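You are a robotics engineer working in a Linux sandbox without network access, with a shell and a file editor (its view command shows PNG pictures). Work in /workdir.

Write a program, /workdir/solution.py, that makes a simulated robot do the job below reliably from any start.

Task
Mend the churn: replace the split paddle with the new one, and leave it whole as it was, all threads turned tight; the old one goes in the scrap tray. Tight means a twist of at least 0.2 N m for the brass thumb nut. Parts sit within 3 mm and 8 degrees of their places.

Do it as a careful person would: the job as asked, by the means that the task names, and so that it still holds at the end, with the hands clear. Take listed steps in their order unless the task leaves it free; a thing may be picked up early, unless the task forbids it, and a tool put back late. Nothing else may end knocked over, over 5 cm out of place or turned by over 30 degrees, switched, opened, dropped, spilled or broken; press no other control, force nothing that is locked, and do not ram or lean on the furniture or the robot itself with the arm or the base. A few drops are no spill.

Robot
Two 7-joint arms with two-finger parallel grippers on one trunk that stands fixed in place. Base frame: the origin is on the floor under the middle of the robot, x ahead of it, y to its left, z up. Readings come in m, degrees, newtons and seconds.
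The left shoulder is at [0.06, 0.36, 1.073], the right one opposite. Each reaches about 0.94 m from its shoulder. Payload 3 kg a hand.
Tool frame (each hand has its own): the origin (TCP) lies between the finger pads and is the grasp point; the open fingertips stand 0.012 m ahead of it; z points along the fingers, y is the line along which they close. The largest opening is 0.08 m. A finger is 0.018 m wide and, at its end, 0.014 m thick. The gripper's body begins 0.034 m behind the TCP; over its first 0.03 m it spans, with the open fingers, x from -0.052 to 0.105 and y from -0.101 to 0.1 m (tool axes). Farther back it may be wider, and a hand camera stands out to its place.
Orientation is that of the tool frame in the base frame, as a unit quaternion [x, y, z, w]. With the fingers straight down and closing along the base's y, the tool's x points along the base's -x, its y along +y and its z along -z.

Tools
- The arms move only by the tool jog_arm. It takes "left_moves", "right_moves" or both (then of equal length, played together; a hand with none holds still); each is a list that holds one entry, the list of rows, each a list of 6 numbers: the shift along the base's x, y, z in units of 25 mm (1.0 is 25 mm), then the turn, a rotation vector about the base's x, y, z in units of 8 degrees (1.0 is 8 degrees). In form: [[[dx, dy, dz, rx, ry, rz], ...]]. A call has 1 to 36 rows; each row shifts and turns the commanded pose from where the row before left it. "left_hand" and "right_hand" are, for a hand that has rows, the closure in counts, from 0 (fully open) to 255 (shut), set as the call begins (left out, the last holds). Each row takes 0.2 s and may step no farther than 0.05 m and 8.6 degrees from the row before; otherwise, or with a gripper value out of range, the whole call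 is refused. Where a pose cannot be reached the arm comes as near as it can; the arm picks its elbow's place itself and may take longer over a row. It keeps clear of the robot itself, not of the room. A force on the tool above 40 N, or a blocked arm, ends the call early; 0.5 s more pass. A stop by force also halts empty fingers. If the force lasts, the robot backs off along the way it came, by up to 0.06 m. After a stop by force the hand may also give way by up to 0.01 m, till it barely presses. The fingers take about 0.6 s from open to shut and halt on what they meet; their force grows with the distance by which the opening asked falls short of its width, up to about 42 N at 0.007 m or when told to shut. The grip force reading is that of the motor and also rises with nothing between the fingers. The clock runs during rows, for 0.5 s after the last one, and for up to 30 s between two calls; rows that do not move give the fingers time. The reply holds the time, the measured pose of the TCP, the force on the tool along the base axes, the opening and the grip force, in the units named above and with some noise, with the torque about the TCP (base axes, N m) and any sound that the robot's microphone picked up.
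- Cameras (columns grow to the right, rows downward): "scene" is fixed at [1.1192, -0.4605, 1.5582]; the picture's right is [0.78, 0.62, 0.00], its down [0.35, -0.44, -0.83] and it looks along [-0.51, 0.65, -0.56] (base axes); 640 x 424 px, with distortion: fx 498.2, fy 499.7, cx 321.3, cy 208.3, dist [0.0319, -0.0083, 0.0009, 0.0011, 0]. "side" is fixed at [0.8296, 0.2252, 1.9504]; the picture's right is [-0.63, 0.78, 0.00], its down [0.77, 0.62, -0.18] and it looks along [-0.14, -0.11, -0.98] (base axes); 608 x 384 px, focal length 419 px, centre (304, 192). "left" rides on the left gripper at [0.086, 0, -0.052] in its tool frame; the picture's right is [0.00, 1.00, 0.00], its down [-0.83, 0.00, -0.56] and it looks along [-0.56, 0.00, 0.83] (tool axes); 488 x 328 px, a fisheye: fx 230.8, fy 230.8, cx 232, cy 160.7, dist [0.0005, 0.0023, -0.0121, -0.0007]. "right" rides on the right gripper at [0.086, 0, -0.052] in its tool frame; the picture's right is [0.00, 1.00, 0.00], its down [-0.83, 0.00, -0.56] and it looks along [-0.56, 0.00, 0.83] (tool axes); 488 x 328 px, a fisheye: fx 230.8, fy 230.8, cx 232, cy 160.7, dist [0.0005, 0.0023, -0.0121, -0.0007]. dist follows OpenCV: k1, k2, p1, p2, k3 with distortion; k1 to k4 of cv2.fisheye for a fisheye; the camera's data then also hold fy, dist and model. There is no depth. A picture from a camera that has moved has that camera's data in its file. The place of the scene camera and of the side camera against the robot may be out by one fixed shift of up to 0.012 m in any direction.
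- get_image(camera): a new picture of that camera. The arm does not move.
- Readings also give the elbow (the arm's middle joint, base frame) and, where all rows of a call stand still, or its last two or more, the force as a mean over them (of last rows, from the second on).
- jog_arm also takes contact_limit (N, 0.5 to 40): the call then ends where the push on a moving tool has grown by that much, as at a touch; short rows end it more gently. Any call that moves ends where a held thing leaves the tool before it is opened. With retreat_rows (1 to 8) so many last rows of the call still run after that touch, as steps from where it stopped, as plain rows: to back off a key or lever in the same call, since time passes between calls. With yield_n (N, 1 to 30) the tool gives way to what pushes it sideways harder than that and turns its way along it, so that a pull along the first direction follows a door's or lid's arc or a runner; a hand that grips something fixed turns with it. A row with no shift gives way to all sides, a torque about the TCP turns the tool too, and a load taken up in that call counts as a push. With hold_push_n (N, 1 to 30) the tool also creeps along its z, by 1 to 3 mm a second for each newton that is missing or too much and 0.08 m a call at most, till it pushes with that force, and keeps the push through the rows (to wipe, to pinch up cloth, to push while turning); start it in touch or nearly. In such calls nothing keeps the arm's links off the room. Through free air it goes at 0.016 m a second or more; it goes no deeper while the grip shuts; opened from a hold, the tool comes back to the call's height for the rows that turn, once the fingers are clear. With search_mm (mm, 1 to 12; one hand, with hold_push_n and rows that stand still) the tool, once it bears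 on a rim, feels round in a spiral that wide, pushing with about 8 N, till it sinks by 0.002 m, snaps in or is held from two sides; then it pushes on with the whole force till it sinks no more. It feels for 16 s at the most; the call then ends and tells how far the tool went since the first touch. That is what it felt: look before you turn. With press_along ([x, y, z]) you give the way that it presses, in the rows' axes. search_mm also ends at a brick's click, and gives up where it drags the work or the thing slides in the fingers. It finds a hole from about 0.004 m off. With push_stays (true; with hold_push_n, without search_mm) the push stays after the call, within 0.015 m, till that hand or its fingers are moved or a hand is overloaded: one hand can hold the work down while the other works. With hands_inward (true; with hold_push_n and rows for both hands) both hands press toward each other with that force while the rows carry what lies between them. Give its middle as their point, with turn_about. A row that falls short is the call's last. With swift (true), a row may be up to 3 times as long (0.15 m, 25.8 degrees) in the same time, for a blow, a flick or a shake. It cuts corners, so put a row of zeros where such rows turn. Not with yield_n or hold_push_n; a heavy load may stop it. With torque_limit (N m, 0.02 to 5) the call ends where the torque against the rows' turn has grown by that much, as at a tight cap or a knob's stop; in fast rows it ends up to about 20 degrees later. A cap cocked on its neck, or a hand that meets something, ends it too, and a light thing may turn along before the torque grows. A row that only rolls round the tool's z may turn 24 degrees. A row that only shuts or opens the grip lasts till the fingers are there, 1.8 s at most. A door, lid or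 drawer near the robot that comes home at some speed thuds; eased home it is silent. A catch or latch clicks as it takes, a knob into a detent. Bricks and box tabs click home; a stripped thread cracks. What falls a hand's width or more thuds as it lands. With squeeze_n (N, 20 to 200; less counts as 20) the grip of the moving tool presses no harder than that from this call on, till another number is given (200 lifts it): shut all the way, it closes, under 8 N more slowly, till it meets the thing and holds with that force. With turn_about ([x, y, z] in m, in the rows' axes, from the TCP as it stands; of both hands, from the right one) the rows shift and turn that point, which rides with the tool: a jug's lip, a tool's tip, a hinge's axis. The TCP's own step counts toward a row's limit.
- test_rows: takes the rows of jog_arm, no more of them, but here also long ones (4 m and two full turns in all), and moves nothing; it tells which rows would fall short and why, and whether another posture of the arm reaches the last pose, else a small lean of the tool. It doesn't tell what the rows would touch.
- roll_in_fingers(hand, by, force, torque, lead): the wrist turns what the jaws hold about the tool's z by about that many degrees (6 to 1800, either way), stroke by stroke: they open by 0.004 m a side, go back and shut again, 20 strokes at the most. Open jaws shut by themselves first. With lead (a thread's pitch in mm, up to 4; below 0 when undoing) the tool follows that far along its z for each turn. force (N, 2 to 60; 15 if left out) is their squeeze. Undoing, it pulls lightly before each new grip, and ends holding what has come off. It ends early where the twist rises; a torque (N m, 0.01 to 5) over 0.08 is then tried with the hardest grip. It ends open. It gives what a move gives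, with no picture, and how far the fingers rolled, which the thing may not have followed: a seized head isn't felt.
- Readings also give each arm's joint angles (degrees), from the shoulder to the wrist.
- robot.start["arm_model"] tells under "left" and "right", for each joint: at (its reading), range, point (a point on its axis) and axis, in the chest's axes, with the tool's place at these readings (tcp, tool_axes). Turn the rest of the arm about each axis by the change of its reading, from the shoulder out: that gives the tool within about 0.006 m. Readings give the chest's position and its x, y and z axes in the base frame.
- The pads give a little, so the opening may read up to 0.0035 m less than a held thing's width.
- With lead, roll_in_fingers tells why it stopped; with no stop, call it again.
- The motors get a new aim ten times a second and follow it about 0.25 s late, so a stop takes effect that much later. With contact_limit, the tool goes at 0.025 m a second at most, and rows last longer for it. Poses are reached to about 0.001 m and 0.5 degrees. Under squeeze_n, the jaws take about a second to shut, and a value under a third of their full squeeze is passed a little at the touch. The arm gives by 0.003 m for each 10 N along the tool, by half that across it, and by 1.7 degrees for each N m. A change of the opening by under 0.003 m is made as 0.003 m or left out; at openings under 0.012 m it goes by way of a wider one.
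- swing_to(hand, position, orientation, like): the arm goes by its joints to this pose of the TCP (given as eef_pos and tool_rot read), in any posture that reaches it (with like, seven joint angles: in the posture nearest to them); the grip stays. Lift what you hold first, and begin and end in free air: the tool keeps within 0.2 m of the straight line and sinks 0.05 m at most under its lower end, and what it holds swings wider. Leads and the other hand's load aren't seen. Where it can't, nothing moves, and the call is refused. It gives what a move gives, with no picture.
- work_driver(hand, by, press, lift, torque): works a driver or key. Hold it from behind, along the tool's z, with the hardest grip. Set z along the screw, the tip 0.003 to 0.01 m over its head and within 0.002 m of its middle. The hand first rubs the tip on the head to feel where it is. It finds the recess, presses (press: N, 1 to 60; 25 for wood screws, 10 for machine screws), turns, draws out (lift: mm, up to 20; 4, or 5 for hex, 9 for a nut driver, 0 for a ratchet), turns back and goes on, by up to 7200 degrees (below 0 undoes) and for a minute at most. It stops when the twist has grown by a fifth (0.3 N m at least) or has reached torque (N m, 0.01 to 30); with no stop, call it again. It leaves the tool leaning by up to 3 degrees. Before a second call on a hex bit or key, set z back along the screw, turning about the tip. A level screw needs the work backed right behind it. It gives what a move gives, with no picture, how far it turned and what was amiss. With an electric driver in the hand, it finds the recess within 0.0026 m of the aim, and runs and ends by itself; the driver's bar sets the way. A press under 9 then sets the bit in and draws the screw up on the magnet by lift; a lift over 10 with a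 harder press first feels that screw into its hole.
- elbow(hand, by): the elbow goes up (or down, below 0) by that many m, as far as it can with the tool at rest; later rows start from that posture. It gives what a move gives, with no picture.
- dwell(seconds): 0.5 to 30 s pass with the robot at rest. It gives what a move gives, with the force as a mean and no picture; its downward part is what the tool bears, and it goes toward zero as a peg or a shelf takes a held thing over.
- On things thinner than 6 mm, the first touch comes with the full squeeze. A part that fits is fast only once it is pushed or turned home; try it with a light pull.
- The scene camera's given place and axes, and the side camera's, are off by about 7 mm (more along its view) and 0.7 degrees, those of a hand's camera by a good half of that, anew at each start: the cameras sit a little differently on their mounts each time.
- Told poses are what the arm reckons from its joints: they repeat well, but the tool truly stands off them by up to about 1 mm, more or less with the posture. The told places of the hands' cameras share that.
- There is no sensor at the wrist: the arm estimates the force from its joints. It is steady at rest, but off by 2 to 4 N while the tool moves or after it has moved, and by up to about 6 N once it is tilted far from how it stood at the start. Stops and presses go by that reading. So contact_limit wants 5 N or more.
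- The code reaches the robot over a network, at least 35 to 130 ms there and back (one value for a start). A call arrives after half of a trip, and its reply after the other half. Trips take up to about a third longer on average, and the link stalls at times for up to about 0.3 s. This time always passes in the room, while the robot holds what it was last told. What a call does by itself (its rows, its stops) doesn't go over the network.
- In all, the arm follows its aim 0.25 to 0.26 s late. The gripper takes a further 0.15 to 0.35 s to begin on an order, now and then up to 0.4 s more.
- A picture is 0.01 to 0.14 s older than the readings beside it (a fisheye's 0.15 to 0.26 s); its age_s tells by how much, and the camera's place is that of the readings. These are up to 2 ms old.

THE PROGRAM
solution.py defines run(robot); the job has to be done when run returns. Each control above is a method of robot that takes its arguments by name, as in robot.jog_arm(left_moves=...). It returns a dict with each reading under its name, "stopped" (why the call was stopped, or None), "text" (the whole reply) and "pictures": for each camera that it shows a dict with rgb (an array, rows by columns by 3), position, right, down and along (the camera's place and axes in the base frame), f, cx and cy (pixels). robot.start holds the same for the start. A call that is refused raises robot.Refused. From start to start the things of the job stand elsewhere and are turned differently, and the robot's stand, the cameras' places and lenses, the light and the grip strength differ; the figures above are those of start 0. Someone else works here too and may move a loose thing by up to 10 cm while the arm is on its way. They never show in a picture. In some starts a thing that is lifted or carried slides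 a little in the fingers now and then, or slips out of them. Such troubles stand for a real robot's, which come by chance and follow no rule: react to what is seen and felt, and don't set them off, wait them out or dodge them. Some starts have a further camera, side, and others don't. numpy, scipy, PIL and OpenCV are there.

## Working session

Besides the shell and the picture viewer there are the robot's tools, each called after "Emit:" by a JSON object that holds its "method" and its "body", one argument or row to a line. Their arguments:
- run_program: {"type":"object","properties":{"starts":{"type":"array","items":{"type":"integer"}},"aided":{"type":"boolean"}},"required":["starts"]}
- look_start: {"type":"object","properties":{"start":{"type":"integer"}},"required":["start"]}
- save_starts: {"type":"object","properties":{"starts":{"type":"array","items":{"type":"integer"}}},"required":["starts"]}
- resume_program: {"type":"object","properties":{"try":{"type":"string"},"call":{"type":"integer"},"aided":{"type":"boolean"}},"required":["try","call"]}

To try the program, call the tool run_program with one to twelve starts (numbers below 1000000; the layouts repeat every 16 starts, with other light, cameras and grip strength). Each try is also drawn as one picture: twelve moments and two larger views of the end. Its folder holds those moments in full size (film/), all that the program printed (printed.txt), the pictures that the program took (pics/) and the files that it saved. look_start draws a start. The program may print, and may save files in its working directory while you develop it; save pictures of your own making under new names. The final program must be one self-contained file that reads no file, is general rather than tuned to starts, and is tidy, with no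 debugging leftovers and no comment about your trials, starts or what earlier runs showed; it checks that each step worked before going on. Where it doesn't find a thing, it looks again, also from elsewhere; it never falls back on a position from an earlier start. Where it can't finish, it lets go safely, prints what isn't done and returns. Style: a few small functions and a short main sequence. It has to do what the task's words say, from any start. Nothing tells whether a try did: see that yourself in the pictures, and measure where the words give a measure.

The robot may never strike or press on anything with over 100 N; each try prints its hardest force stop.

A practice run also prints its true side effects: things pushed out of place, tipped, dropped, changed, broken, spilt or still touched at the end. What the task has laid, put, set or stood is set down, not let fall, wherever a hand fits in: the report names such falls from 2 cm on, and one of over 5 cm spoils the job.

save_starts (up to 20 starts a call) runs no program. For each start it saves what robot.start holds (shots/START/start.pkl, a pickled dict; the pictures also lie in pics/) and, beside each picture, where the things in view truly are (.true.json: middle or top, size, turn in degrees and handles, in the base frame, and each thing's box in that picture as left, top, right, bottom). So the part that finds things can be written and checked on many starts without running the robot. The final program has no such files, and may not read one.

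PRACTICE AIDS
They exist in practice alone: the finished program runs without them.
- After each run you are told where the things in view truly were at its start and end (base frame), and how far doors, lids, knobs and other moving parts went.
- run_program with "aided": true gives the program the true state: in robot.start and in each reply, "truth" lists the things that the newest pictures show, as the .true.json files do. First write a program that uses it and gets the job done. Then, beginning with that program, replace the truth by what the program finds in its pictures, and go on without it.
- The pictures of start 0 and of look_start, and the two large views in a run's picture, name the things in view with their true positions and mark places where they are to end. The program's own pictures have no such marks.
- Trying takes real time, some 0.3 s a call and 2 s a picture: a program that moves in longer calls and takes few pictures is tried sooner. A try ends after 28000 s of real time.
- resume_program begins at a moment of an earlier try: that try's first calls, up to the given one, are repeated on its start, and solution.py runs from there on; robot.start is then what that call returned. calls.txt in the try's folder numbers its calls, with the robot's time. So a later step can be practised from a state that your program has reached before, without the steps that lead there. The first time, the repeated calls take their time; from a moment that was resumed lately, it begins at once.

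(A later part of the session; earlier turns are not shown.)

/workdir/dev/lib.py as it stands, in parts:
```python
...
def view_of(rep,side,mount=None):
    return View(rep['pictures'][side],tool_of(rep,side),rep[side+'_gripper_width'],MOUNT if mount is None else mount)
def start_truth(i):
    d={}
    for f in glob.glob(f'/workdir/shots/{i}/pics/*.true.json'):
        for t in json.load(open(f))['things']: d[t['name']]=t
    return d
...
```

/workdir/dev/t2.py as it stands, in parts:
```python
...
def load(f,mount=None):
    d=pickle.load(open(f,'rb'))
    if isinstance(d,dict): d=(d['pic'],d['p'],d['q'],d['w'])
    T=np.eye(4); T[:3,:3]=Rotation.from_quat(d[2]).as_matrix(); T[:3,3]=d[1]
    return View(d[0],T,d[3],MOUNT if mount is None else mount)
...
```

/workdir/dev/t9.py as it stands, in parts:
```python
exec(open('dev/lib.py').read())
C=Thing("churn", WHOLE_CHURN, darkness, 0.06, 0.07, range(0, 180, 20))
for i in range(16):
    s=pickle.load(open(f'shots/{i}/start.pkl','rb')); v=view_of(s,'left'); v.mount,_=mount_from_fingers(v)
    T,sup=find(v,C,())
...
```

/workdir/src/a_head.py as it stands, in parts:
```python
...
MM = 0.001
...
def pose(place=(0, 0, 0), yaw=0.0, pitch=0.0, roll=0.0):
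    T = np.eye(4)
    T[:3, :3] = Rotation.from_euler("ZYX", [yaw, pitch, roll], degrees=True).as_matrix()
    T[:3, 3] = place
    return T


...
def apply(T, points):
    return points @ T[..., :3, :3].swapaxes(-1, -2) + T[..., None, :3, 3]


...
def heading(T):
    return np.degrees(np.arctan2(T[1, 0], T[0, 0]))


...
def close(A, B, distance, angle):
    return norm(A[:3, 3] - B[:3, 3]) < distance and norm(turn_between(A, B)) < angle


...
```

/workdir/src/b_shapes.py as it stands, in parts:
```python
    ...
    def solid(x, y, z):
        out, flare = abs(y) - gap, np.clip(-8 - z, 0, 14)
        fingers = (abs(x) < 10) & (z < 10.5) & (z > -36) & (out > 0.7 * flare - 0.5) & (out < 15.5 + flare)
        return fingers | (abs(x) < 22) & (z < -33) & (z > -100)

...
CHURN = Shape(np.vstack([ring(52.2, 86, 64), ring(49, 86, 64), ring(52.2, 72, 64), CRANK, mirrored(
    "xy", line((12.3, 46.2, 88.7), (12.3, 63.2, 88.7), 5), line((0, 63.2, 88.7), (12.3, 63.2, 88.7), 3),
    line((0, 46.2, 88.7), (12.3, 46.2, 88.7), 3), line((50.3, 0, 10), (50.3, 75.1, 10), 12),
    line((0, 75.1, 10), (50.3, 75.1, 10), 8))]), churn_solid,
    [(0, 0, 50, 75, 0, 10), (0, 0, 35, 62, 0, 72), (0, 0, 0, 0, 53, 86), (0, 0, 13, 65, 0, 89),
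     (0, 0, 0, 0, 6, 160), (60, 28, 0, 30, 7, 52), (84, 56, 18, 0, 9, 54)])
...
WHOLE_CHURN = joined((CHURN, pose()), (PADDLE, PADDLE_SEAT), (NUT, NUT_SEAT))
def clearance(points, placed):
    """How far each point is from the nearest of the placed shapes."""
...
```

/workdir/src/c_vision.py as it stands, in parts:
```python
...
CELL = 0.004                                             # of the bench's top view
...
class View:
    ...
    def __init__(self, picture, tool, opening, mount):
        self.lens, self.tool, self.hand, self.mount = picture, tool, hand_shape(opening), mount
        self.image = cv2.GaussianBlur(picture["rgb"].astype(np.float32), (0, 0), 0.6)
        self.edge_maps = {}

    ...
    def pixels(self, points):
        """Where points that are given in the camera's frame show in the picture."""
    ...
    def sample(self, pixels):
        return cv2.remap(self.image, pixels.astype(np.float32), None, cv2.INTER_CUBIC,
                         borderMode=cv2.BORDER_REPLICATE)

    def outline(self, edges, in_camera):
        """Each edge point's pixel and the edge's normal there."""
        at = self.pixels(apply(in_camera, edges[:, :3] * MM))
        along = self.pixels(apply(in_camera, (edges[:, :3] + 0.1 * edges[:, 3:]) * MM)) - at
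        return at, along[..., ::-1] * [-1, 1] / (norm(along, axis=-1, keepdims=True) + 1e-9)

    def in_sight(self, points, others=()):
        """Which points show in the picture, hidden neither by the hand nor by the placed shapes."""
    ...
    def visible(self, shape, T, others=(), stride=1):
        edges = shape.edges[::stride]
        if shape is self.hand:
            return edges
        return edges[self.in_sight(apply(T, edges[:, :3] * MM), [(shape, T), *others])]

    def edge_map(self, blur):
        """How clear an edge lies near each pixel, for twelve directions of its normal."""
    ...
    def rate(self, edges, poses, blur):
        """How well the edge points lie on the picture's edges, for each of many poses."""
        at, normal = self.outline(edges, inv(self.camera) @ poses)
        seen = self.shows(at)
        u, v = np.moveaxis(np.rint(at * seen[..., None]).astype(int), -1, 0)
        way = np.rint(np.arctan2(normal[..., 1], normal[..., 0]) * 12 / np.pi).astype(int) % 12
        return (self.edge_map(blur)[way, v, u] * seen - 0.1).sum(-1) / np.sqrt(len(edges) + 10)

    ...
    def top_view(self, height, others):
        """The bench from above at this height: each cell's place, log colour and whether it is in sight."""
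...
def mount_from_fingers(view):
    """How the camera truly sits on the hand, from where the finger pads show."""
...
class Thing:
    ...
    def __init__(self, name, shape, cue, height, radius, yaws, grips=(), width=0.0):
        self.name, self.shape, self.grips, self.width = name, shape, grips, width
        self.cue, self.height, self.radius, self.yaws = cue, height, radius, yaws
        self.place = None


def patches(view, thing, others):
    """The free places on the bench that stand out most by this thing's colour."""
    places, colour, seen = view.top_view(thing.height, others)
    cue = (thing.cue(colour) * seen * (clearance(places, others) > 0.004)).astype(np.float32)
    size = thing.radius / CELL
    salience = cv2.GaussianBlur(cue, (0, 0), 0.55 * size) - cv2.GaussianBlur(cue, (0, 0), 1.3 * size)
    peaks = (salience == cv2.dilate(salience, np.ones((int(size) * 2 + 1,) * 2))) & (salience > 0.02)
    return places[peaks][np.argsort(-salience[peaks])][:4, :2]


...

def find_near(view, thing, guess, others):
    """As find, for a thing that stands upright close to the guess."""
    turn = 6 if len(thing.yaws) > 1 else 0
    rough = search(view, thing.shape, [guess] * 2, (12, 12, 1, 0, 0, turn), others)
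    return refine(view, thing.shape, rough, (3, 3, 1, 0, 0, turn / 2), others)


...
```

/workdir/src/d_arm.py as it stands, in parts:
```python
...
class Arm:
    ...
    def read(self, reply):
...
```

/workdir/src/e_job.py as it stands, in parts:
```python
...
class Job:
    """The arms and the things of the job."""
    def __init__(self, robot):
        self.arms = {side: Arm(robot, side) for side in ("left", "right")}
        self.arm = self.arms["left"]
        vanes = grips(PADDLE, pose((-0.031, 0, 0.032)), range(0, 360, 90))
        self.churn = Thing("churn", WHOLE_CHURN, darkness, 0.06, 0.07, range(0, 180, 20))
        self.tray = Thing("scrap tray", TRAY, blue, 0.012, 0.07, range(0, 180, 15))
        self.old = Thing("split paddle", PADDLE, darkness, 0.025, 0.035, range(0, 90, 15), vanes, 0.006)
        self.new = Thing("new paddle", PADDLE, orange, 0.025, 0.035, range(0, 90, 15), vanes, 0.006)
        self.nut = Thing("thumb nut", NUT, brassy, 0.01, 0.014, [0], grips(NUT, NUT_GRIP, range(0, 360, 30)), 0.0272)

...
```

```bash
cd /workdir; python3 - <<'E'
p='src/c_vision.py'; s=open(p).read()
a=s.index('def patches('); b=s.index('def find_near(')
s=s[:a]+'''def candidates(view, thing, others, count=5):
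    """The likeliest poses on the bench, by the thing's colour and its edges."""
    places, colour, seen = view.top_view(thing.height, others)
    cue = cv2.GaussianBlur((thing.cue(colour) * seen).astype(np.float32), (0, 0), 0.5 * thing.radius / CELL)
    stride = int(thing.radius / 0.03) + 1
    places, cue = places[::stride, ::stride].reshape(-1, 3), cue[::stride, ::stride].ravel()
    cue[clearance(places, others) < 0.01] = 0
    likely = np.argsort(-cue)[:min(np.sum(cue > 0.04), 900)]
    if not len(likely):
        return []
    poses = np.array([[pose(yaw=yaw) for yaw in thing.yaws]] * len(likely))
    poses[..., :3, 3] = places[likely, None] - (0, 0, thing.height)
    edges = thing.shape.edges[::len(thing.shape.edges) // 160 + 1]
    marks = np.array([view.rate(edges, poses[:, i], 1.5) for i in range(len(thing.yaws))])
    best = []
    for i in np.argsort(-marks.max(axis=0)):
        T = poses[i, marks[:, i].argmax()]
        if len(best) < count and all(not close(T, other, 0.5 * thing.radius, 360) for other in best):
            best.append(T)
    return best


def find(view, thing, others):
    """The pose of a thing that stands anywhere on the bench, and how well the picture bears it out."""
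    fits = [find_near(view, thing, T, others) for T in candidates(view, thing, others)]
    return max(fits, key=lambda fit: fit[1], default=(None, 0.0))


'''+s[b:]
s=s.replace('''    turn = 6 if len(thing.yaws) > 1 else 0
''','''    turn = 10 if len(thing.yaws) > 1 else 0
''')
open(p,'w').write(s)
E
cat > dev/t10.py <<'E'
import sys
exec(open('dev/lib.py').read())
job=Job.__new__(Job); Arm=lambda *a:None; job.__init__(None)
job.churn.yaws=range(0,360,20)
rng=np.random.default_rng(0)
def inside(shape):
    P=rng.uniform((-80,-80,0),(80,80,166),(400000,3)); P=P[shape.solid(*P.T)]; return P[:200]*MM
IN={t.name:inside(t.shape) for t in(job.churn,job.tray,job.new)}
out=[]
for i in range(int(sys.argv[1]),76,2):
    s=pickle.load(open(f'shots/{i}/start.pkl','rb')); tr=start_truth(i)
    ch=pose((*tr['split paddle']['centre'][:2],.86))
    for side in('left','right'):
        v=view_of(s,side); v.mount,ms=mount_from_fingers(v)
        pl,c,seen=v.top_view(0,()); wood=np.log(np.maximum(v.sample(v.pixels(apply(inv(v.camera),pl))),0)+8)[0,0]-c[0,0]
        for th,n,per in((job.churn,'split paddle',90),(job.new,'new paddle',90),(job.tray,'scrap tray',180)):
            if n not in tr: continue
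            o=() if th is job.churn else [(WHOLE_CHURN._replace(bulk=CHURN.bulk),ch)]
            t=time.time(); C=candidates(v,th,o); ce=tr[n].get('centre') or tr[n]['top']
            for k,G in enumerate(C+[pose((*ce[:2],.86),tr[n]['yaw']+90*(th is job.churn))]):
                T,sup=find_near(v,th,G,o)
                err=norm(T[:2,3]-ce[:2]); ey=(heading(T)-tr[n]['yaw']+per/2)%per-per/2
                e=v.visible(th.shape,T,o); at,nm=v.outline(e,inv(v.camera)@T); u=np.rint(at).astype(int)
                way=np.rint(np.arctan2(nm[:,1],nm[:,0])*12/np.pi).astype(int)%12
                em=v.edge_map(0)[way,u[:,1],u[:,0]] if len(e) else np.zeros(1)
                P=apply(T,IN[th.name]); vis=v.in_sight(P,o); col=np.log(np.maximum(v.sample(v.pixels(apply(inv(v.camera),P))[None])[0],0)+8)-wood
                cue=th.cue(col[vis]) if vis.any() else np.zeros(1)
                out.append(dict(i=i,side=side,name=th.name,k=k if k<len(C) else -1,ok=err<.014 and abs(ey)<6,err=err,sup=sup,n=len(e),em=em.mean(),emf=(em>.25).mean(),vis=vis.mean(),cue=(cue>.03).mean(),ms=ms,t=time.time()-t,T=T))
pickle.dump(out,open(f'/tmp/f{sys.argv[1]}.pkl','wb'))
E
export OMP_NUM_THREADS=1; (python3 dev/t10.py 0 & python3 dev/t10.py 1; wait)
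cat > dev/t11.py <<'E'
import pickle,numpy as np
np.set_printoptions(precision=2,suppress=True,linewidth=170)
D=pickle.load(open('/tmp/f0.pkl','rb'))+pickle.load(open('/tmp/f1.pkl','rb'))
print('mount support',np.sort([d['ms'] for d in D if d['name']=='churn' and d['k']==-1])[:10])
for n in('churn','new paddle','scrap tray'):
    E=[d for d in D if d['name']==n]
    print(n,'time',np.mean([d['t'] for d in E if d['k']==-1]))
    for side in('left','right'):
        keys={(d['i']) for d in E if d['side']==side}
        print('  ',side,'missed by candidates',[ (i,[round(float(d['sup']),2) for d in E if d['i']==i and d['side']==side and d['k']<0][0],[round(float(d['vis']),2) for d in E if d['i']==i and d['side']==side and d['k']<0][0]) for i in keys if not any(d['ok'] for d in E if d['i']==i and d['side']==side and d['k']>=0)][:14])
    for m in('sup','em','emf','cue','vis','n'):
        print('  ',m,'true',np.percentile([d[m] for d in E if d['ok'] and d['k']<0 and d['vis']>.7],[0,2,10,50,90]),'false',np.percentile([d[m] for d in E if not d['ok'] and d['k']>=0 and d['vis']>.7],[10,50,90,98,100]))
E
python3 dev/t11.py
```

```text
mount support [0.64 0.78 0.84 0.84 0.86 0.86 0.88 0.89 0.89 0.89]
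churn time 1.410376056244499
   left missed by candidates [(49, 0.68, 0.95)]
   right missed by candidates [(16, 0.64, 1.0)]
   sup true [0.58 0.61 0.63 0.72 0.77] false [0.23 0.29 0.35 0.41 0.57]
   em true [0.48 0.49 0.52 0.57 0.61] false [0.19 0.22 0.25 0.27 0.32]
   emf true [0.65 0.68 0.69 0.74 0.77] false [0.27 0.31 0.36 0.41 0.51]
   cue true [0.57 0.68 0.74 0.91 0.97] false [0.38 0.81 0.98 1.   1.  ]
   vis true [0.95 1.   1.   1.   1.  ] false [1. 1. 1. 1. 1.]
   n true [327.   450.34 512.   525.   546.  ] false [523.   542.   558.   588.36 608.  ]
new paddle time 0.9030026809165352
   left missed by candidates [(1, 0.74, 0.94), (2, 0.76, 1.0), (3, 0.62, 1.0), (4, 0.76, 1.0), (8, 0.63, 0.98), (10, 0.73, 1.0), (12, 0.76, 0.59), (15, 0.84, 1.0), (16, 0.67, 0.95), (17, 0.76, 0.99), (19, 0.58, 1.0), (21, 0.79, 0.97), (22, 0.85, 1.0), (23, 0.83, 1.0)]
   right missed by candidates [(0, 0.76, 1.0), (1, 0.78, 1.0), (3, 0.81, 1.0), (4, 0.72, 1.0), (5, 0.84, 1.0), (7, 0.71, 1.0), (8, 0.82, 1.0), (9, 0.77, 1.0), (10, 0.78, 1.0), (11, 0.76, 1.0), (12, 0.68, 1.0), (13, 0.79, 1.0), (14, 0.82, 1.0), (17, 0.85, 1.0)]
   sup true [0.32 0.57 0.66 0.77 0.84] false [0.33 0.42 0.48 0.53 0.59]
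   em true [0.24 0.35 0.4  0.49 0.55] false [0.28 0.36 0.41 0.44 0.47]
   emf true [0.33 0.51 0.57 0.66 0.72] false [0.39 0.46 0.54 0.57 0.59]
   cue true [0.35 0.5  0.7  0.96 1.  ] false [0.45 0.75 0.96 1.   1.  ]
   vis true [0.74 0.88 0.98 1.   1.  ] false [1. 1. 1. 1. 1.]
   n true [130.   173.44 195.6  221.   232.  ] false [218.3  223.   228.   237.36 251.  ]
scrap tray time 1.0097349646844362
   left missed by candidates [(65, 0.82, 1.0)]
   right missed by candidates [(12, 0.54, 1.0)]
   sup true [0.5  0.54 0.61 0.72 0.85] false [0.3  0.48 0.66 0.74 0.88]
   em true [0.53 0.55 0.6  0.75 0.81] false [0.32 0.47 0.61 0.66 0.76]
   emf true [0.66 0.68 0.75 0.92 0.96] false [0.43 0.62 0.83 0.9  0.96]
   cue true [0.01 0.66 0.77 0.93 0.98] false [0.28 0.7  0.9  0.96 0.99]
   vis true [0.87 0.9  0.94 1.   1.  ] false [0.94 1.   1.   1.   1.  ]
   n true [117. 122. 132. 156. 156.] false [129. 156. 156. 156. 156.]
```

```bash
cd /workdir; wc -l src/*.py dev/shim.py; cat src/a_head.py src/b_shapes.py
```

```text
   67 src/a_head.py
  117 src/b_shapes.py
  255 src/c_vision.py
  163 src/d_arm.py
  328 src/e_job.py
   57 dev/shim.py
  987 total
"""Mend the churn: undo the thumb nut, scrap the split paddle, fit the new one and turn the nut tight.

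The parts are found by laying edge models over the hand cameras' pictures.
Poses are 4 x 4 matrices in the base frame; a part's origin is the middle of its foot.
"""
from collections import namedtuple

import cv2
import numpy as np
from numpy.linalg import inv, norm
from scipy.spatial.transform import Rotation

MM = 0.001
TABLE_Z = 0.86
BENCH = ((0.45, 1.05), (-0.50, 0.70))   # the x and y range in which things are looked for


class Trouble(Exception):
    """A step that cannot be finished."""


class Slipped(Trouble):
    """The thing that was carried has left the fingers."""


# ---------------------------------------------------------------- poses

def pose(place=(0, 0, 0), yaw=0.0, pitch=0.0, roll=0.0):
    T = np.eye(4)
    T[:3, :3] = Rotation.from_euler("ZYX", [yaw, pitch, roll], degrees=True).as_matrix()
    T[:3, 3] = place
    return T


def nudge(steps):
    """Poses from rows of a shift (mm) and a rotation vector (degrees)."""
    steps = np.asarray(steps, float)
    T = np.tile(np.eye(4), steps.shape[:-1] + (1, 1))
    T[..., :3, :3] = Rotation.from_rotvec(steps[..., 3:], degrees=True).as_matrix()
    T[..., :3, 3] = steps[..., :3] * MM
    return T


def apply(T, points):
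    return points @ T[..., :3, :3].swapaxes(-1, -2) + T[..., None, :3, 3]


def raised(T, height):
    return pose((0, 0, height)) @ T


def heading(T):
    return np.degrees(np.arctan2(T[1, 0], T[0, 0]))


def turn_between(A, B):
    """The rotation vector, in degrees about the base's axes, that takes A to B."""
    return Rotation.from_matrix(B[:3, :3] @ A[:3, :3].T).as_rotvec(degrees=True)


def close(A, B, distance, angle):
    return norm(A[:3, 3] - B[:3, 3]) < distance and norm(turn_between(A, B)) < angle


DOWN = pose(pitch=180)   # fingers straight down, the camera on the robot's side


# ---------------------------------------------------------------- shapes (in mm)

# edges: rows of a point and its edge's direction; solid: a test for inside;
# bulk: upright blocks to keep clear of, as middle x, y, half length, half width, rounding and height.
Shape = namedtuple("Shape", "edges solid bulk", defaults=[()])


def line(a, b, count):
    a, b = np.array(a, float), np.array(b, float)
    share = np.linspace(0.1, 0.9, count)[:, None]
    return np.hstack([a + (b - a) * share, np.tile((b - a) / norm(b - a), (count, 1))])


def ring(radius, z, count):
    angle = np.arange(count) * 2 * np.pi / count
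    c, s, level = np.cos(angle), np.sin(angle), np.zeros(count)
    return np.c_[radius * c, radius * s, level + z, -s, c, level]


def mirrored(axes, *edges):
    """The edges with their mirror images across each of the named axes."""
    edges = np.vstack(edges)
    for axis in axes:
        edges = np.vstack([edges, edges * np.tile([-1 if name == axis else 1 for name in "xyz"], 2)])
    return edges


def fourfold(*edges):
    edges = mirrored("xy", *edges)
    return np.vstack([edges, edges[:, [1, 0, 2, 4, 3, 5]]])


def paddle_solid(x, y, z):
    near, far = np.minimum(abs(x), abs(y)), np.maximum(abs(x), abs(y))
    corner = np.hypot(np.maximum(far - 35, 0), np.maximum(abs(z - 22) - 14, 0))
    return (far > 5.8) & ((far < 12.6) & (abs(z - 22) < 21.6) | (near < 2.5) & (corner < 7.2))


def nut_solid(x, y, z):
    radius = np.hypot(x, y)
    return (abs(z - 9) < 8.75) & (radius > 4.3) & (radius < np.interp(z, (5.5, 6.3, 17.2, 18), (9.7, 13.7, 13.7, 12.7)))


def churn_solid(x, y, z):
    x, y, radius = abs(x), abs(y), np.hypot(x, y)
    lid = (radius < 51.8) & (z > 72.3) & (z < np.where(radius > 49.3, 85.7, 75))
    clamps = (x < 12) & (y > 46.6) & (y < 62.8) & (abs(z - 87) < 1.3)
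    posts = (x < 35) & (y > 35) & (y < 62) & (z < 72)
    return lid | clamps | posts | (np.maximum(x, y) < 4.5) & (z < 160)


def tray_solid(x, y, z):
    return (abs(x) < 79) & (abs(y) < 69) & (z < np.where((abs(x) > 75) | (abs(y) > 65), 21, 3))


def hand_shape(opening):
    """The dark finger pads, and all of the hand that the camera cannot see past."""
    gap = opening / MM / 2

    def solid(x, y, z):
        out, flare = abs(y) - gap, np.clip(-8 - z, 0, 14)
        fingers = (abs(x) < 10) & (z < 10.5) & (z > -36) & (out > 0.7 * flare - 0.5) & (out < 15.5 + flare)
        return fingers | (abs(x) < 22) & (z < -33) & (z > -100)

    return Shape(mirrored("y", line((9.4, gap + 1, 8.2), (9.4, gap + 9.4, 8.2), 8),
                          line((9.4, gap + 9.4, -5), (9.4, gap + 9.4, 8.2), 12),
                          line((-7.6, gap + 1, -7.05), (-7.6, gap + 8.15, -7.05), 7),
                          line((-7.6, gap + 8.15, -7.05), (9.4, gap + 8.15, -7.05), 10)), solid)


PADDLE = Shape(fourfold(line((13, 3, 44), (13, 13, 44), 3), line((13, 3, 0), (13, 13, 0), 3),
                        line((13, 13, 0), (13, 13, 44), 4), line((5.5, 0, 44), (5.5, 5.5, 44), 3),
                        line((13, 2.9, 44), (36, 2.9, 44), 7), line((13, 2.9, 0.4), (36, 2.9, 0.4), 7),
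                        line((43, 2.9, 7), (43, 2.9, 37), 7), line((39.3, 2.9, 42.8), (41.8, 2.9, 40.3), 2),
                        line((39.3, 2.9, 1.4), (41.8, 2.9, 3.9), 2), line((40.7, 0, 2.3), (40.7, 2, 2.3), 2)),
               paddle_solid, [(0, 0, 40, 0, 3, 44), (0, 0, 0, 40, 3, 44), (0, 0, 13, 13, 0, 44)])
NUT = Shape(np.vstack([ring(13, 18, 40), ring(14, 17.2, 40), ring(4, 18, 28), ring(14, 6.3, 40), ring(10, 0, 28),
                       ring(4, 0, 28)]), nut_solid, [(0, 0, 0, 0, 14, 18)])
CRANK = np.vstack([line((64, 48.5, 45), (107, 48.5, 45), 12), line((64, 63.5, 45), (107, 63.5, 45), 12),
                   line((107, 50, 45), (107, 62, 45), 4), line((63, 5, 48), (63, 47, 48), 10)])
CHURN = Shape(np.vstack([ring(52.2, 86, 64), ring(49, 86, 64), ring(52.2, 72, 64), CRANK, mirrored(
    "xy", line((12.3, 46.2, 88.7), (12.3, 63.2, 88.7), 5), line((0, 63.2, 88.7), (12.3, 63.2, 88.7), 3),
    line((0, 46.2, 88.7), (12.3, 46.2, 88.7), 3), line((50.3, 0, 10), (50.3, 75.1, 10), 12),
    line((0, 75.1, 10), (50.3, 75.1, 10), 8))]), churn_solid,
    [(0, 0, 50, 75, 0, 10), (0, 0, 35, 62, 0, 72), (0, 0, 0, 0, 53, 86), (0, 0, 13, 65, 0, 89),
     (0, 0, 0, 0, 6, 160), (60, 28, 0, 30, 7, 52), (84, 56, 18, 0, 9, 54)])
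TRAY = Shape(mirrored("xy", line((80, 0, 22), (80, 62, 22), 12), line((0, 70, 22), (72, 70, 22), 14),
                      line((80, 0, 1), (80, 62, 1), 12), line((0, 70, 1), (72, 70, 1), 14)),
             tray_solid, [(0, 0, 80, 70, 0, 22)])

PADDLE_SEAT = pose((0, 0, 0.104))   # in the churn's frame
NUT_SEAT = pose((0, 0, 0.148))
THREAD_START = pose((0, 0, 0.1555))   # where the nut rests before it is turned
PITCH = 1.25 * MM


def joined(*parts):
    """One shape from pairs of a shape and its pose; the poses only shift upward."""
    lifts = [(shape, T[2, 3] / MM) for shape, T in parts]
    return Shape(np.vstack([shape.edges + [0, 0, lift, 0, 0, 0] for shape, lift in lifts]),
                 lambda x, y, z: np.any([shape.solid(x, y, z - lift) for shape, lift in lifts], axis=0))


WHOLE_CHURN = joined((CHURN, pose()), (PADDLE, PADDLE_SEAT), (NUT, NUT_SEAT))


def clearance(points, placed):
    """How far each point is from the nearest of the placed shapes."""
    gaps = [np.full(points.shape[:-1], np.inf)]
    for shape, T in placed:
        local = apply(inv(T), points)
        for block in np.array(shape.bulk) * MM:
            across = norm(np.maximum(abs(local[..., :2] - block[:2]) - block[2:4], 0), axis=-1) - block[4]
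            gaps.append(np.hypot(np.maximum(across, 0), np.maximum(local[..., 2] - block[5], 0)))
    return np.min(gaps, axis=0)
```

```bash
cd /workdir; cat src/c_vision.py
```

```text
# ---------------------------------------------------------------- seeing

MOUNT = pose((0.086, 0, -0.0523), pitch=-34.25) @ pose(yaw=90)   # a hand camera in its tool's frame
SIGHT_STEPS = np.r_[0.8, 1.6, 3:130:2.5][:, None] * MM   # from a point toward the camera
CELL = 0.004                                             # of the bench's top view
HAND_STEPS = np.r_[55:120:5][:, None] * MM               # from the camera toward a point


class View:
    """A hand camera's picture, with the pose and the opening of its hand."""

    def __init__(self, picture, tool, opening, mount):
        self.lens, self.tool, self.hand, self.mount = picture, tool, hand_shape(opening), mount
        self.image = cv2.GaussianBlur(picture["rgb"].astype(np.float32), (0, 0), 0.6)
        self.edge_maps = {}

    @property
    def camera(self):
        return self.tool @ self.mount

    def pixels(self, points):
        """Where points that are given in the camera's frame show in the picture."""
        x, y, z = np.moveaxis(points, -1, 0)
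        off = np.hypot(x, y) + 1e-9
        angle = np.minimum(np.arctan2(off, z), 1.3)
        scale = angle * np.polyval(np.r_[self.lens["dist"][::-1], 1], angle * angle) / off
        return np.stack([self.lens["cx"] + self.lens["f"] * x * scale,
                         self.lens["cy"] + self.lens["fy"] * y * scale], -1)

    def shows(self, pixels):
        u, v = np.moveaxis(pixels, -1, 0)
        rows, columns = self.image.shape[:2]
        return ((u > 2) & (u < columns - 3) & (v > 2) & (v < rows - 3)
                & (np.hypot(u - self.lens["cx"], v - self.lens["cy"]) < 1.02 * self.lens["f"]))

    def sample(self, pixels):
        return cv2.remap(self.image, pixels.astype(np.float32), None, cv2.INTER_CUBIC,
                         borderMode=cv2.BORDER_REPLICATE)

    def outline(self, edges, in_camera):
        """Each edge point's pixel and the edge's normal there."""
        at = self.pixels(apply(in_camera, edges[:, :3] * MM))
        along = self.pixels(apply(in_camera, (edges[:, :3] + 0.1 * edges[:, 3:]) * MM)) - at
        return at, along[..., ::-1] * [-1, 1] / (norm(along, axis=-1, keepdims=True) + 1e-9)

    def in_sight(self, points, others=()):
        """Which points show in the picture, hidden neither by the hand nor by the placed shapes."""
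        eye = self.camera[:3, 3]
        length = norm(points - eye, axis=-1)[..., None, None]
        way = (points - eye)[..., None, :] / length
        seen = self.shows(self.pixels(apply(inv(self.camera), points)))
        for shape, T, steps in [(self.hand, self.tool, np.minimum(HAND_STEPS, length)),
                                *[(shape, T, np.maximum(length - SIGHT_STEPS, 0.02)) for shape, T in others]]:
            seen &= ~shape.solid(*np.moveaxis(apply(inv(T), eye + way * steps) / MM, -1, 0)).any(axis=-1)
        return seen

    def visible(self, shape, T, others=(), stride=1):
        edges = shape.edges[::stride]
        if shape is self.hand:
            return edges
        return edges[self.in_sight(apply(T, edges[:, :3] * MM), [(shape, T), *others])]

    def edge_map(self, blur):
        """How clear an edge lies near each pixel, for twelve directions of its normal."""
        if 0 not in self.edge_maps:
            level = np.log(self.image + 25)
            gx, gy = (cv2.Sobel(level, -1, *order, scale=1 / 8) for order in ((1, 0), (0, 1)))
            xx, xy, yy = (gx * gx).sum(2), (gx * gy).sum(2), (gy * gy).sum(2)
            slopes = [np.sqrt(np.abs(np.cos(a) ** 2 * xx + np.sin(2 * a) * xy + np.sin(a) ** 2 * yy))
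                      for a in np.arange(12, dtype=np.float32) * np.float32(np.pi / 12)]
            clear = [np.maximum(slopes[i] - 1.7 * slopes[i - 6], 0) for i in range(12)]
            self.edge_maps[0] = np.array([c / (c + 0.04) for c in clear])
        if blur not in self.edge_maps:
            self.edge_maps[blur] = np.array([cv2.GaussianBlur(m, (0, 0), blur) for m in self.edge_maps[0]])
        return self.edge_maps[blur]

    def rate(self, edges, poses, blur):
        """How well the edge points lie on the picture's edges, for each of many poses."""
        at, normal = self.outline(edges, inv(self.camera) @ poses)
        seen = self.shows(at)
        u, v = np.moveaxis(np.rint(at * seen[..., None]).astype(int), -1, 0)
        way = np.rint(np.arctan2(normal[..., 1], normal[..., 0]) * 12 / np.pi).astype(int) % 12
        return (self.edge_map(blur)[way, v, u] * seen - 0.1).sum(-1) / np.sqrt(len(edges) + 10)

    def snap(self, edges, in_camera, reach):
        """The picture's edge within reach (pixels) of each edge point: its pixel, normal and weight."""
        at, normal = self.outline(edges, in_camera)
        offsets = np.arange(-reach - 1, reach + 1.1, 0.5)
        across = at[:, None] + normal[:, None] * offsets[:, None]
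        profile = np.mean([self.sample(across + side * (normal[:, ::-1] * [-1, 1])[:, None])
                           for side in (-1, 0, 1)], axis=0)
        slope = norm(profile[:, 2:] - profile[:, :-2], axis=2)
        before, peak, after = slope[:, :-2], slope[:, 1:-1], slope[:, 2:]
        weight = np.where((peak > before) & (peak >= after) & (peak > 4), peak / (peak + 12), 0)
        exact = offsets[2:-2] + 0.25 * np.clip((before - after) / np.minimum(before - 2 * peak + after, -1e-6), -1, 1)
        best = np.arange(len(at)), (weight * np.exp(-1.4 * (exact / reach) ** 2)).argmax(axis=1)
        return at + normal * exact[best][:, None], normal, weight[best] * self.shows(at)

    def top_view(self, height, others):
        """The bench from above at this height: each cell's place, log colour and whether it is in sight."""
        x, y = np.meshgrid(np.arange(*BENCH[0], CELL), np.arange(*BENCH[1], CELL), indexing="ij")
        places = np.dstack([x, y, np.full_like(x, TABLE_Z + height)])
        at = self.pixels(apply(inv(self.camera), places))
        seen = self.in_sight(places)
        near = clearance(places, others) < 0.15
        seen[near] &= self.in_sight(places[near], others)
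        colour = np.log(np.maximum(self.sample(at), 0) + 8)
        middle = seen & (abs(x - 0.78) < 0.14) & (abs(y - 0.1) < 0.4)
        wood = np.percentile(colour[middle], 60, axis=0) if middle.any() else colour.mean(axis=(0, 1))
        return places, colour - wood, seen


def search(view, shape, guesses, span, others=()):
    """The best pose within span (mm and degrees) of any of the guesses, from coarse to fine."""
    dice, span = np.random.default_rng(0), np.array(span, float)
    for keep in (4, 2, 1):
        found = []
        for guess in guesses:
            edges = view.visible(shape, guess, others, stride=len(shape.edges) // 250 + 1)
            pixel = norm(guess[:3, 3] - view.camera[:3, 3]) / view.lens["f"] / MM
            trials = guess @ nudge(dice.uniform(-1, 1, (500, 6)) * span)
            marks = view.rate(edges, trials, float(np.clip(round(0.07 * span[:3].max() / pixel), 0.7, 4)))
            found.append((marks.max(), trials[marks.argmax()]))
        guesses = [T for _, T in sorted(found, key=lambda pair: -pair[0])[:keep]]
        span = span * 0.33
    return guesses[0]


def adjust(sightings, in_camera, doubt):
    """Least squares on edges: the numbers x for which in_camera(x) lays each sighting on its picture.

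    A sighting is a view with edge points; doubt is how far each number may plausibly be from zero.
    Also gives the share of the edge points that the pictures bear out.
    """
    doubt = np.array(doubt, float)
    free = np.flatnonzero(doubt)
    x = np.zeros(len(doubt))
    for reach in (4, 3, 2, 1.5, 1.5):
        snaps = [view.snap(edges, T, reach) for (view, edges), T in zip(sightings, in_camera(x))]
        target, normal, weight = (np.concatenate(part) for part in zip(*snaps))

        def misses(numbers):
            at = [view.pixels(apply(T, edges[:, :3] * MM)) for (view, edges), T in zip(sightings, in_camera(numbers))]
            return ((np.concatenate(at) - target) * normal).sum(axis=1)

        miss = misses(x)
        slope = np.stack([misses(x + 0.001 * step) - miss for step in np.diag(doubt)[free]], axis=1) / 0.001
        step = np.zeros(len(free))
        for _ in range(6):
            trust = weight / (1 + ((miss + slope @ step) / (0.3 * reach)) ** 2)
            step = -np.linalg.solve(slope.T @ (slope * trust[:, None]) + np.eye(len(free)),
                                    slope.T @ (trust * miss) + x[free] / doubt[free])
        x[free] += step * doubt[free]
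    return x, np.mean((weight > 0.35) & (abs(misses(x)) < 0.8))


def refine(view, shape, T, doubt, others=()):
    """A shape's exact pose near T, and the share of its edges that the picture bears out."""
    edges = view.visible(shape, T, others)
    if len(edges) < 25:
        return T, 0.0
    x, support = adjust([(view, edges)], lambda x: [inv(view.camera) @ T @ nudge(x)], doubt)
    return T @ nudge(x), support


def mount_from_fingers(view):
    """How the camera truly sits on the hand, from where the finger pads show."""
    starts = [view.tool @ nudge([x, y, z, 0, 0, 0]) for x in (-12, 0, 12) for y in (-12, 0, 12) for z in (-12, 0, 12)]
    seeming = search(view, view.hand, starts, (7, 7, 7, 0, 0, 0))
    rough = inv(seeming) @ view.camera
    x, support = adjust([(view, view.hand.edges)], lambda x: [inv(rough @ nudge(x))], (4, 4, 4, 0.3, 0.3, 0.3))
    return rough @ nudge(x), support


# The colour cues take a log colour relative to the bench's wood.
def darkness(c):
    return np.clip(-c[..., 1] - 0.4, 0, 0.6) * (c[..., 2] - c[..., 0] < 0.7)


def orange(c):
    return np.clip(c[..., 0] - c[..., 2] - 0.15, 0, 0.4) * (c[..., 0] > c[..., 1] + 0.06)


def brassy(c):
    return np.clip(c[..., 1] - c[..., 2] - 0.15, 0, 0.5)


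def blue(c):
    return np.clip(c[..., 2] - c[..., 0] - 0.2, 0, 0.5)


class Thing:
    """Something on the bench: how it looks, how it is held, and where it was last seen.

    The cue, height and radius describe its patch of colour; yaws are the turns worth trying.
    """

    def __init__(self, name, shape, cue, height, radius, yaws, grips=(), width=0.0):
        self.name, self.shape, self.grips, self.width = name, shape, grips, width
        self.cue, self.height, self.radius, self.yaws = cue, height, radius, yaws
        self.place = None


def candidates(view, thing, others, count=5):
    """The likeliest poses on the bench, by the thing's colour and its edges."""
    places, colour, seen = view.top_view(thing.height, others)
    cue = cv2.GaussianBlur((thing.cue(colour) * seen).astype(np.float32), (0, 0), 0.5 * thing.radius / CELL)
    stride = int(thing.radius / 0.03) + 1
    places, cue = places[::stride, ::stride].reshape(-1, 3), cue[::stride, ::stride].ravel()
    cue[clearance(places, others) < 0.01] = 0
    likely = np.argsort(-cue)[:min(np.sum(cue > 0.04), 900)]
    if not len(likely):
        return []
    poses = np.array([[pose(yaw=yaw) for yaw in thing.yaws]] * len(likely))
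    poses[..., :3, 3] = places[likely, None] - (0, 0, thing.height)
    edges = thing.shape.edges[::len(thing.shape.edges) // 160 + 1]
    marks = np.array([view.rate(edges, poses[:, i], 1.5) for i in range(len(thing.yaws))])
    best = []
    for i in np.argsort(-marks.max(axis=0)):
        T = poses[i, marks[:, i].argmax()]
        if len(best) < count and all(not close(T, other, 0.5 * thing.radius, 360) for other in best):
            best.append(T)
    return best


def find(view, thing, others):
    """The pose of a thing that stands anywhere on the bench, and how well the picture bears it out."""
    fits = [find_near(view, thing, T, others) for T in candidates(view, thing, others)]
    return max(fits, key=lambda fit: fit[1], default=(None, 0.0))


def find_near(view, thing, guess, others):
    """As find, for a thing that stands upright close to the guess."""
    turn = 10 if len(thing.yaws) > 1 else 0
    rough = search(view, thing.shape, [guess] * 2, (12, 12, 1, 0, 0, turn), others)
    return refine(view, thing.shape, rough, (3, 3, 1, 0, 0, turn / 2), others)


def find_in_hand(view, thing, grip):
    """As find, for a held thing, which may have slid or tipped between the pads."""
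    guesses = [view.tool @ nudge((0, 0, 0, 0, tip, 0)) @ inv(grip) for tip in (0, -14, 14)]
    rough = search(view, thing.shape, guesses, (10, 0.5, 10, 0.5, 8, 0.5))
    for _ in range(2):
        rough, support = refine(view, thing.shape, rough, (2, 0.3, 2, 0.3, 3, 0.3))
    return rough, support


def bare_wood(view, others):
    """The places on the bench, and how much bare wood lies around each."""
    places, colour, seen = view.top_view(0, others)
    colour = cv2.GaussianBlur(colour, (0, 0), 1)
    plain = (np.ptp(colour, axis=2) < 0.22) & (np.hypot(*np.gradient(colour[..., 1])) < 0.045)
    return places, cv2.distanceTransform((seen & plain).astype(np.uint8), cv2.DIST_L2, 5) * CELL
```

```bash
cd /workdir; cat src/d_arm.py
```

```text
# ---------------------------------------------------------------- the arms

TRAVEL_Z = TABLE_Z + 0.22   # a carried paddle clears the spindle at this height of the TCP
WRIST_REACH = 0.711         # from the shoulder
TWIST = 147                 # how far the last joint may turn to either side of its middle


def lattice(xs, ys, zs):
    return np.stack(np.meshgrid(xs, ys, zs), -1).reshape(-1, 3) * MM


PALM = np.vstack([lattice((-26, 0, 26), range(-100, 101, 20), (-34, -60, -85, -110)),
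                  lattice((-52, -39, 45, 65, 85, 105), (-25, 0, 25), (-34, -55, -80))])
HULL = np.vstack([PALM, lattice((-9, 9), (-38, -20, 20, 38), (4, -15))])


class Arm:
    """One arm with its last readings, the pose it was last told (aim) and its newest picture."""

    def __init__(self, robot, side):
        self.robot, self.side, self.sign = robot, side, 1 if side == "left" else -1
        self.shoulder = np.add(robot.start["chest position"], robot.start["arm_model"][side]["point"][1])
        self.rest = pose((0.42, 0.42 * self.sign, 1.25)) @ DOWN
        self.mount, self.load = MOUNT, None
        self.read(robot.start)
        self.aim = self.tool
        self.view = View(robot.start["pictures"][side], self.tool, self.opening, self.mount)

    def read(self, reply):
        self.tool = pose(reply[self.side + "_eef_pos"])
        self.tool[:3, :3] = Rotation.from_quat(reply[self.side + "_tool_rot"]).as_matrix()
        self.opening, self.stopped = reply[self.side + "_gripper_width"], reply["stopped"]
        if self.load and self.opening < 0.5 * self.load.width:
            thing, self.load, self.aim = self.load, None, self.tool
            raise Slipped(f"the {thing.name} slipped out of the fingers")
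        return reply

    def look(self):
        picture = self.robot.get_image(camera=self.side)["pictures"][self.side]
        self.view = View(picture, self.tool, self.opening, self.mount)
        return self.view

    def middle_yaw(self, T):
        """The hand's yaw at this place with the last joint in the middle of its range."""
        x, y, _ = T[:3, 3] - self.shoulder
        return np.degrees(np.arctan2(y, x)) - 45 * self.sign

    def numbers(self, T):
        """Place, yaw, pitch and roll of a hand that points down; the yaw is counted from the middle yaw."""
        yaw, pitch, roll = Rotation.from_matrix((T @ inv(DOWN))[:3, :3]).as_euler("ZYX", degrees=True)
        middle = self.middle_yaw(T)
        return np.r_[T[:3, 3], middle + (yaw - middle + 180) % 360 - 180, pitch, roll]

    def wrist(self, T):
        flange = T[:3, 3] - 0.207 * T[:3, 2]
        back = np.cross(T[:3, 2], np.cross(self.shoulder - flange, T[:3, 2]))
        return flange + 0.088 * back / norm(back)

    def spare_reach(self, T):
        return WRIST_REACH - norm(self.wrist(T) - self.shoulder)

    def within_reach(self, T):
        """The pose, drawn toward the shoulder as far as it has to be."""
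        for _ in range(3):
            way = (self.shoulder - T[:3, 3]) * (1, 1, 0)
            T = pose(way / norm(way) * max(-self.spare_reach(T), 0)) @ T
        return T

    def above(self, T):
        return self.within_reach(raised(T, max(TRAVEL_Z - T[2, 3], 0)))

    def room(self, T, placed):
        """The least gap between the hand or wrist and the bench or the placed shapes."""
        hand, wrist = apply(T, HULL), self.wrist(T)
        forearm = np.linspace(wrist, wrist + 0.3 * (self.shoulder - wrist), 8)
        return min(hand[:, 2].min() - TABLE_Z, clearance(hand, placed).min(), clearance(forearm, placed).min() - 0.065)

    def can_work(self, T, lift, placed):
        """Whether the hand can come down to this pose, the last stretch (lift) straight."""
        top = raised(T, lift)
        if min(self.spare_reach(T), self.spare_reach(top)) < 0 or abs(self.numbers(T)[3] - self.middle_yaw(T)) > TWIST:
            return False
        way = [T, raised(T, lift / 2), top, *self.path(top, self.above(top), 0.03)]
        return all(self.room(step, placed) > 0.008 for step in way)

    def path(self, A, B, step):
        a, b = self.numbers(A), self.numbers(B)
        count = int(np.ceil(max(norm(b[:3] - a[:3]) / step, norm(b[3:] - a[3:]) / 7.5, 1e-6)))
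        return [pose(x[:3], *x[3:]) @ DOWN for x in np.linspace(a, b, count + 1)[1:]]

    def follow(self, path, opening=None, **options):
        """Plays a path of poses; False if the arm was stopped on the way."""
        if opening is not None:
            options[self.side + "_hand"] = round(255 * (1 - opening / 0.08))
        for first in range(0, len(path), 36):
            steps = [self.aim, *path[first:first + 36]]
            rows = [np.r_[(B - A)[:3, 3] / 0.025, turn_between(A, B) / 8].tolist() for A, B in zip(steps, steps[1:])]
            self.aim = steps[-1]
            self.read(self.robot.jog_arm(**{self.side + "_moves": [rows]}, **options))
            if self.stopped or "hold_push_n" in options or not close(self.aim, self.tool, 0.007, 4):
                self.aim = self.tool
            if self.stopped:
                return False
        return True

    def travel(self, goal, opening=None):
        """Goes to the goal, by way of the travel height unless it is near."""
        for _ in range(3):
            path, near = [], close(self.aim, goal, 0.03, 15)
            if not near:
                start, end = self.above(self.aim), self.above(goal)
                path = self.path(self.aim, start, 0.035) + [self.within_reach(T) for T in self.path(start, end, 0.035)]
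            path += self.path((path or [self.aim])[-1], goal, 0.03) + [goal]
            if self.follow(path, opening) and close(self.tool, goal, 0.005, 3):
                return
        raise Trouble(f"the {self.side} arm does not get to its place")

    def settle(self, goal, tolerance):
        """Goes to a goal nearby and takes out what the arm falls short by."""
        if not close(self.aim, goal, 0.3 * MM, 0.2):
            self.follow(self.path(self.aim, goal, 0.02))
        for _ in range(3):
            if close(self.tool, goal, tolerance, 0.8):
                return
            aim = self.numbers(self.aim) + 0.7 * (self.numbers(goal) - self.numbers(self.tool))
            self.follow(self.path(self.aim, pose(aim[:3], *aim[3:]) @ DOWN, 0.02))

    def feel(self, rise, force):
        """Goes straight up (or down) till something resists; False if it does."""
        return self.follow(self.path(self.aim, raised(self.aim, rise), 0.005), contact_limit=force)

    def lower(self, height, slack):
        """Feels its way down to a height of the TCP; whether it came within slack of it."""
        for _ in range(2):
            self.feel(height - self.tool[2, 3], 8)
            if self.tool[2, 3] < height + slack:
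                return True
        return False

    def lift(self, rise):
        self.follow(self.path(self.aim, raised(self.aim, rise), 0.02))

    def roll(self, angle, rise=0.0, **options):
        """Turns the hand about the upright through its TCP; False if it was stopped."""
        shares = np.linspace(0, 1, int(abs(angle) // 23) + 2)[1:]
        place = self.aim[:3, 3]
        return self.follow([pose(place + (0, 0, rise * s), angle * s) @ pose(-place) @ self.aim for s in shares],
                           **options)

    def grip(self, thing, squeeze=200):
        """Shuts the fingers; whether they have met the thing."""
        self.follow([self.aim], opening=0, squeeze_n=squeeze)
        return abs(self.opening - thing.width) < 0.0035

    def release(self, opening):
        self.load = None
        for _ in range(3):
            self.follow([self.aim], opening)
            if self.opening > opening - 0.004:
                return
        raise Trouble(f"the {self.side} hand does not open")
```

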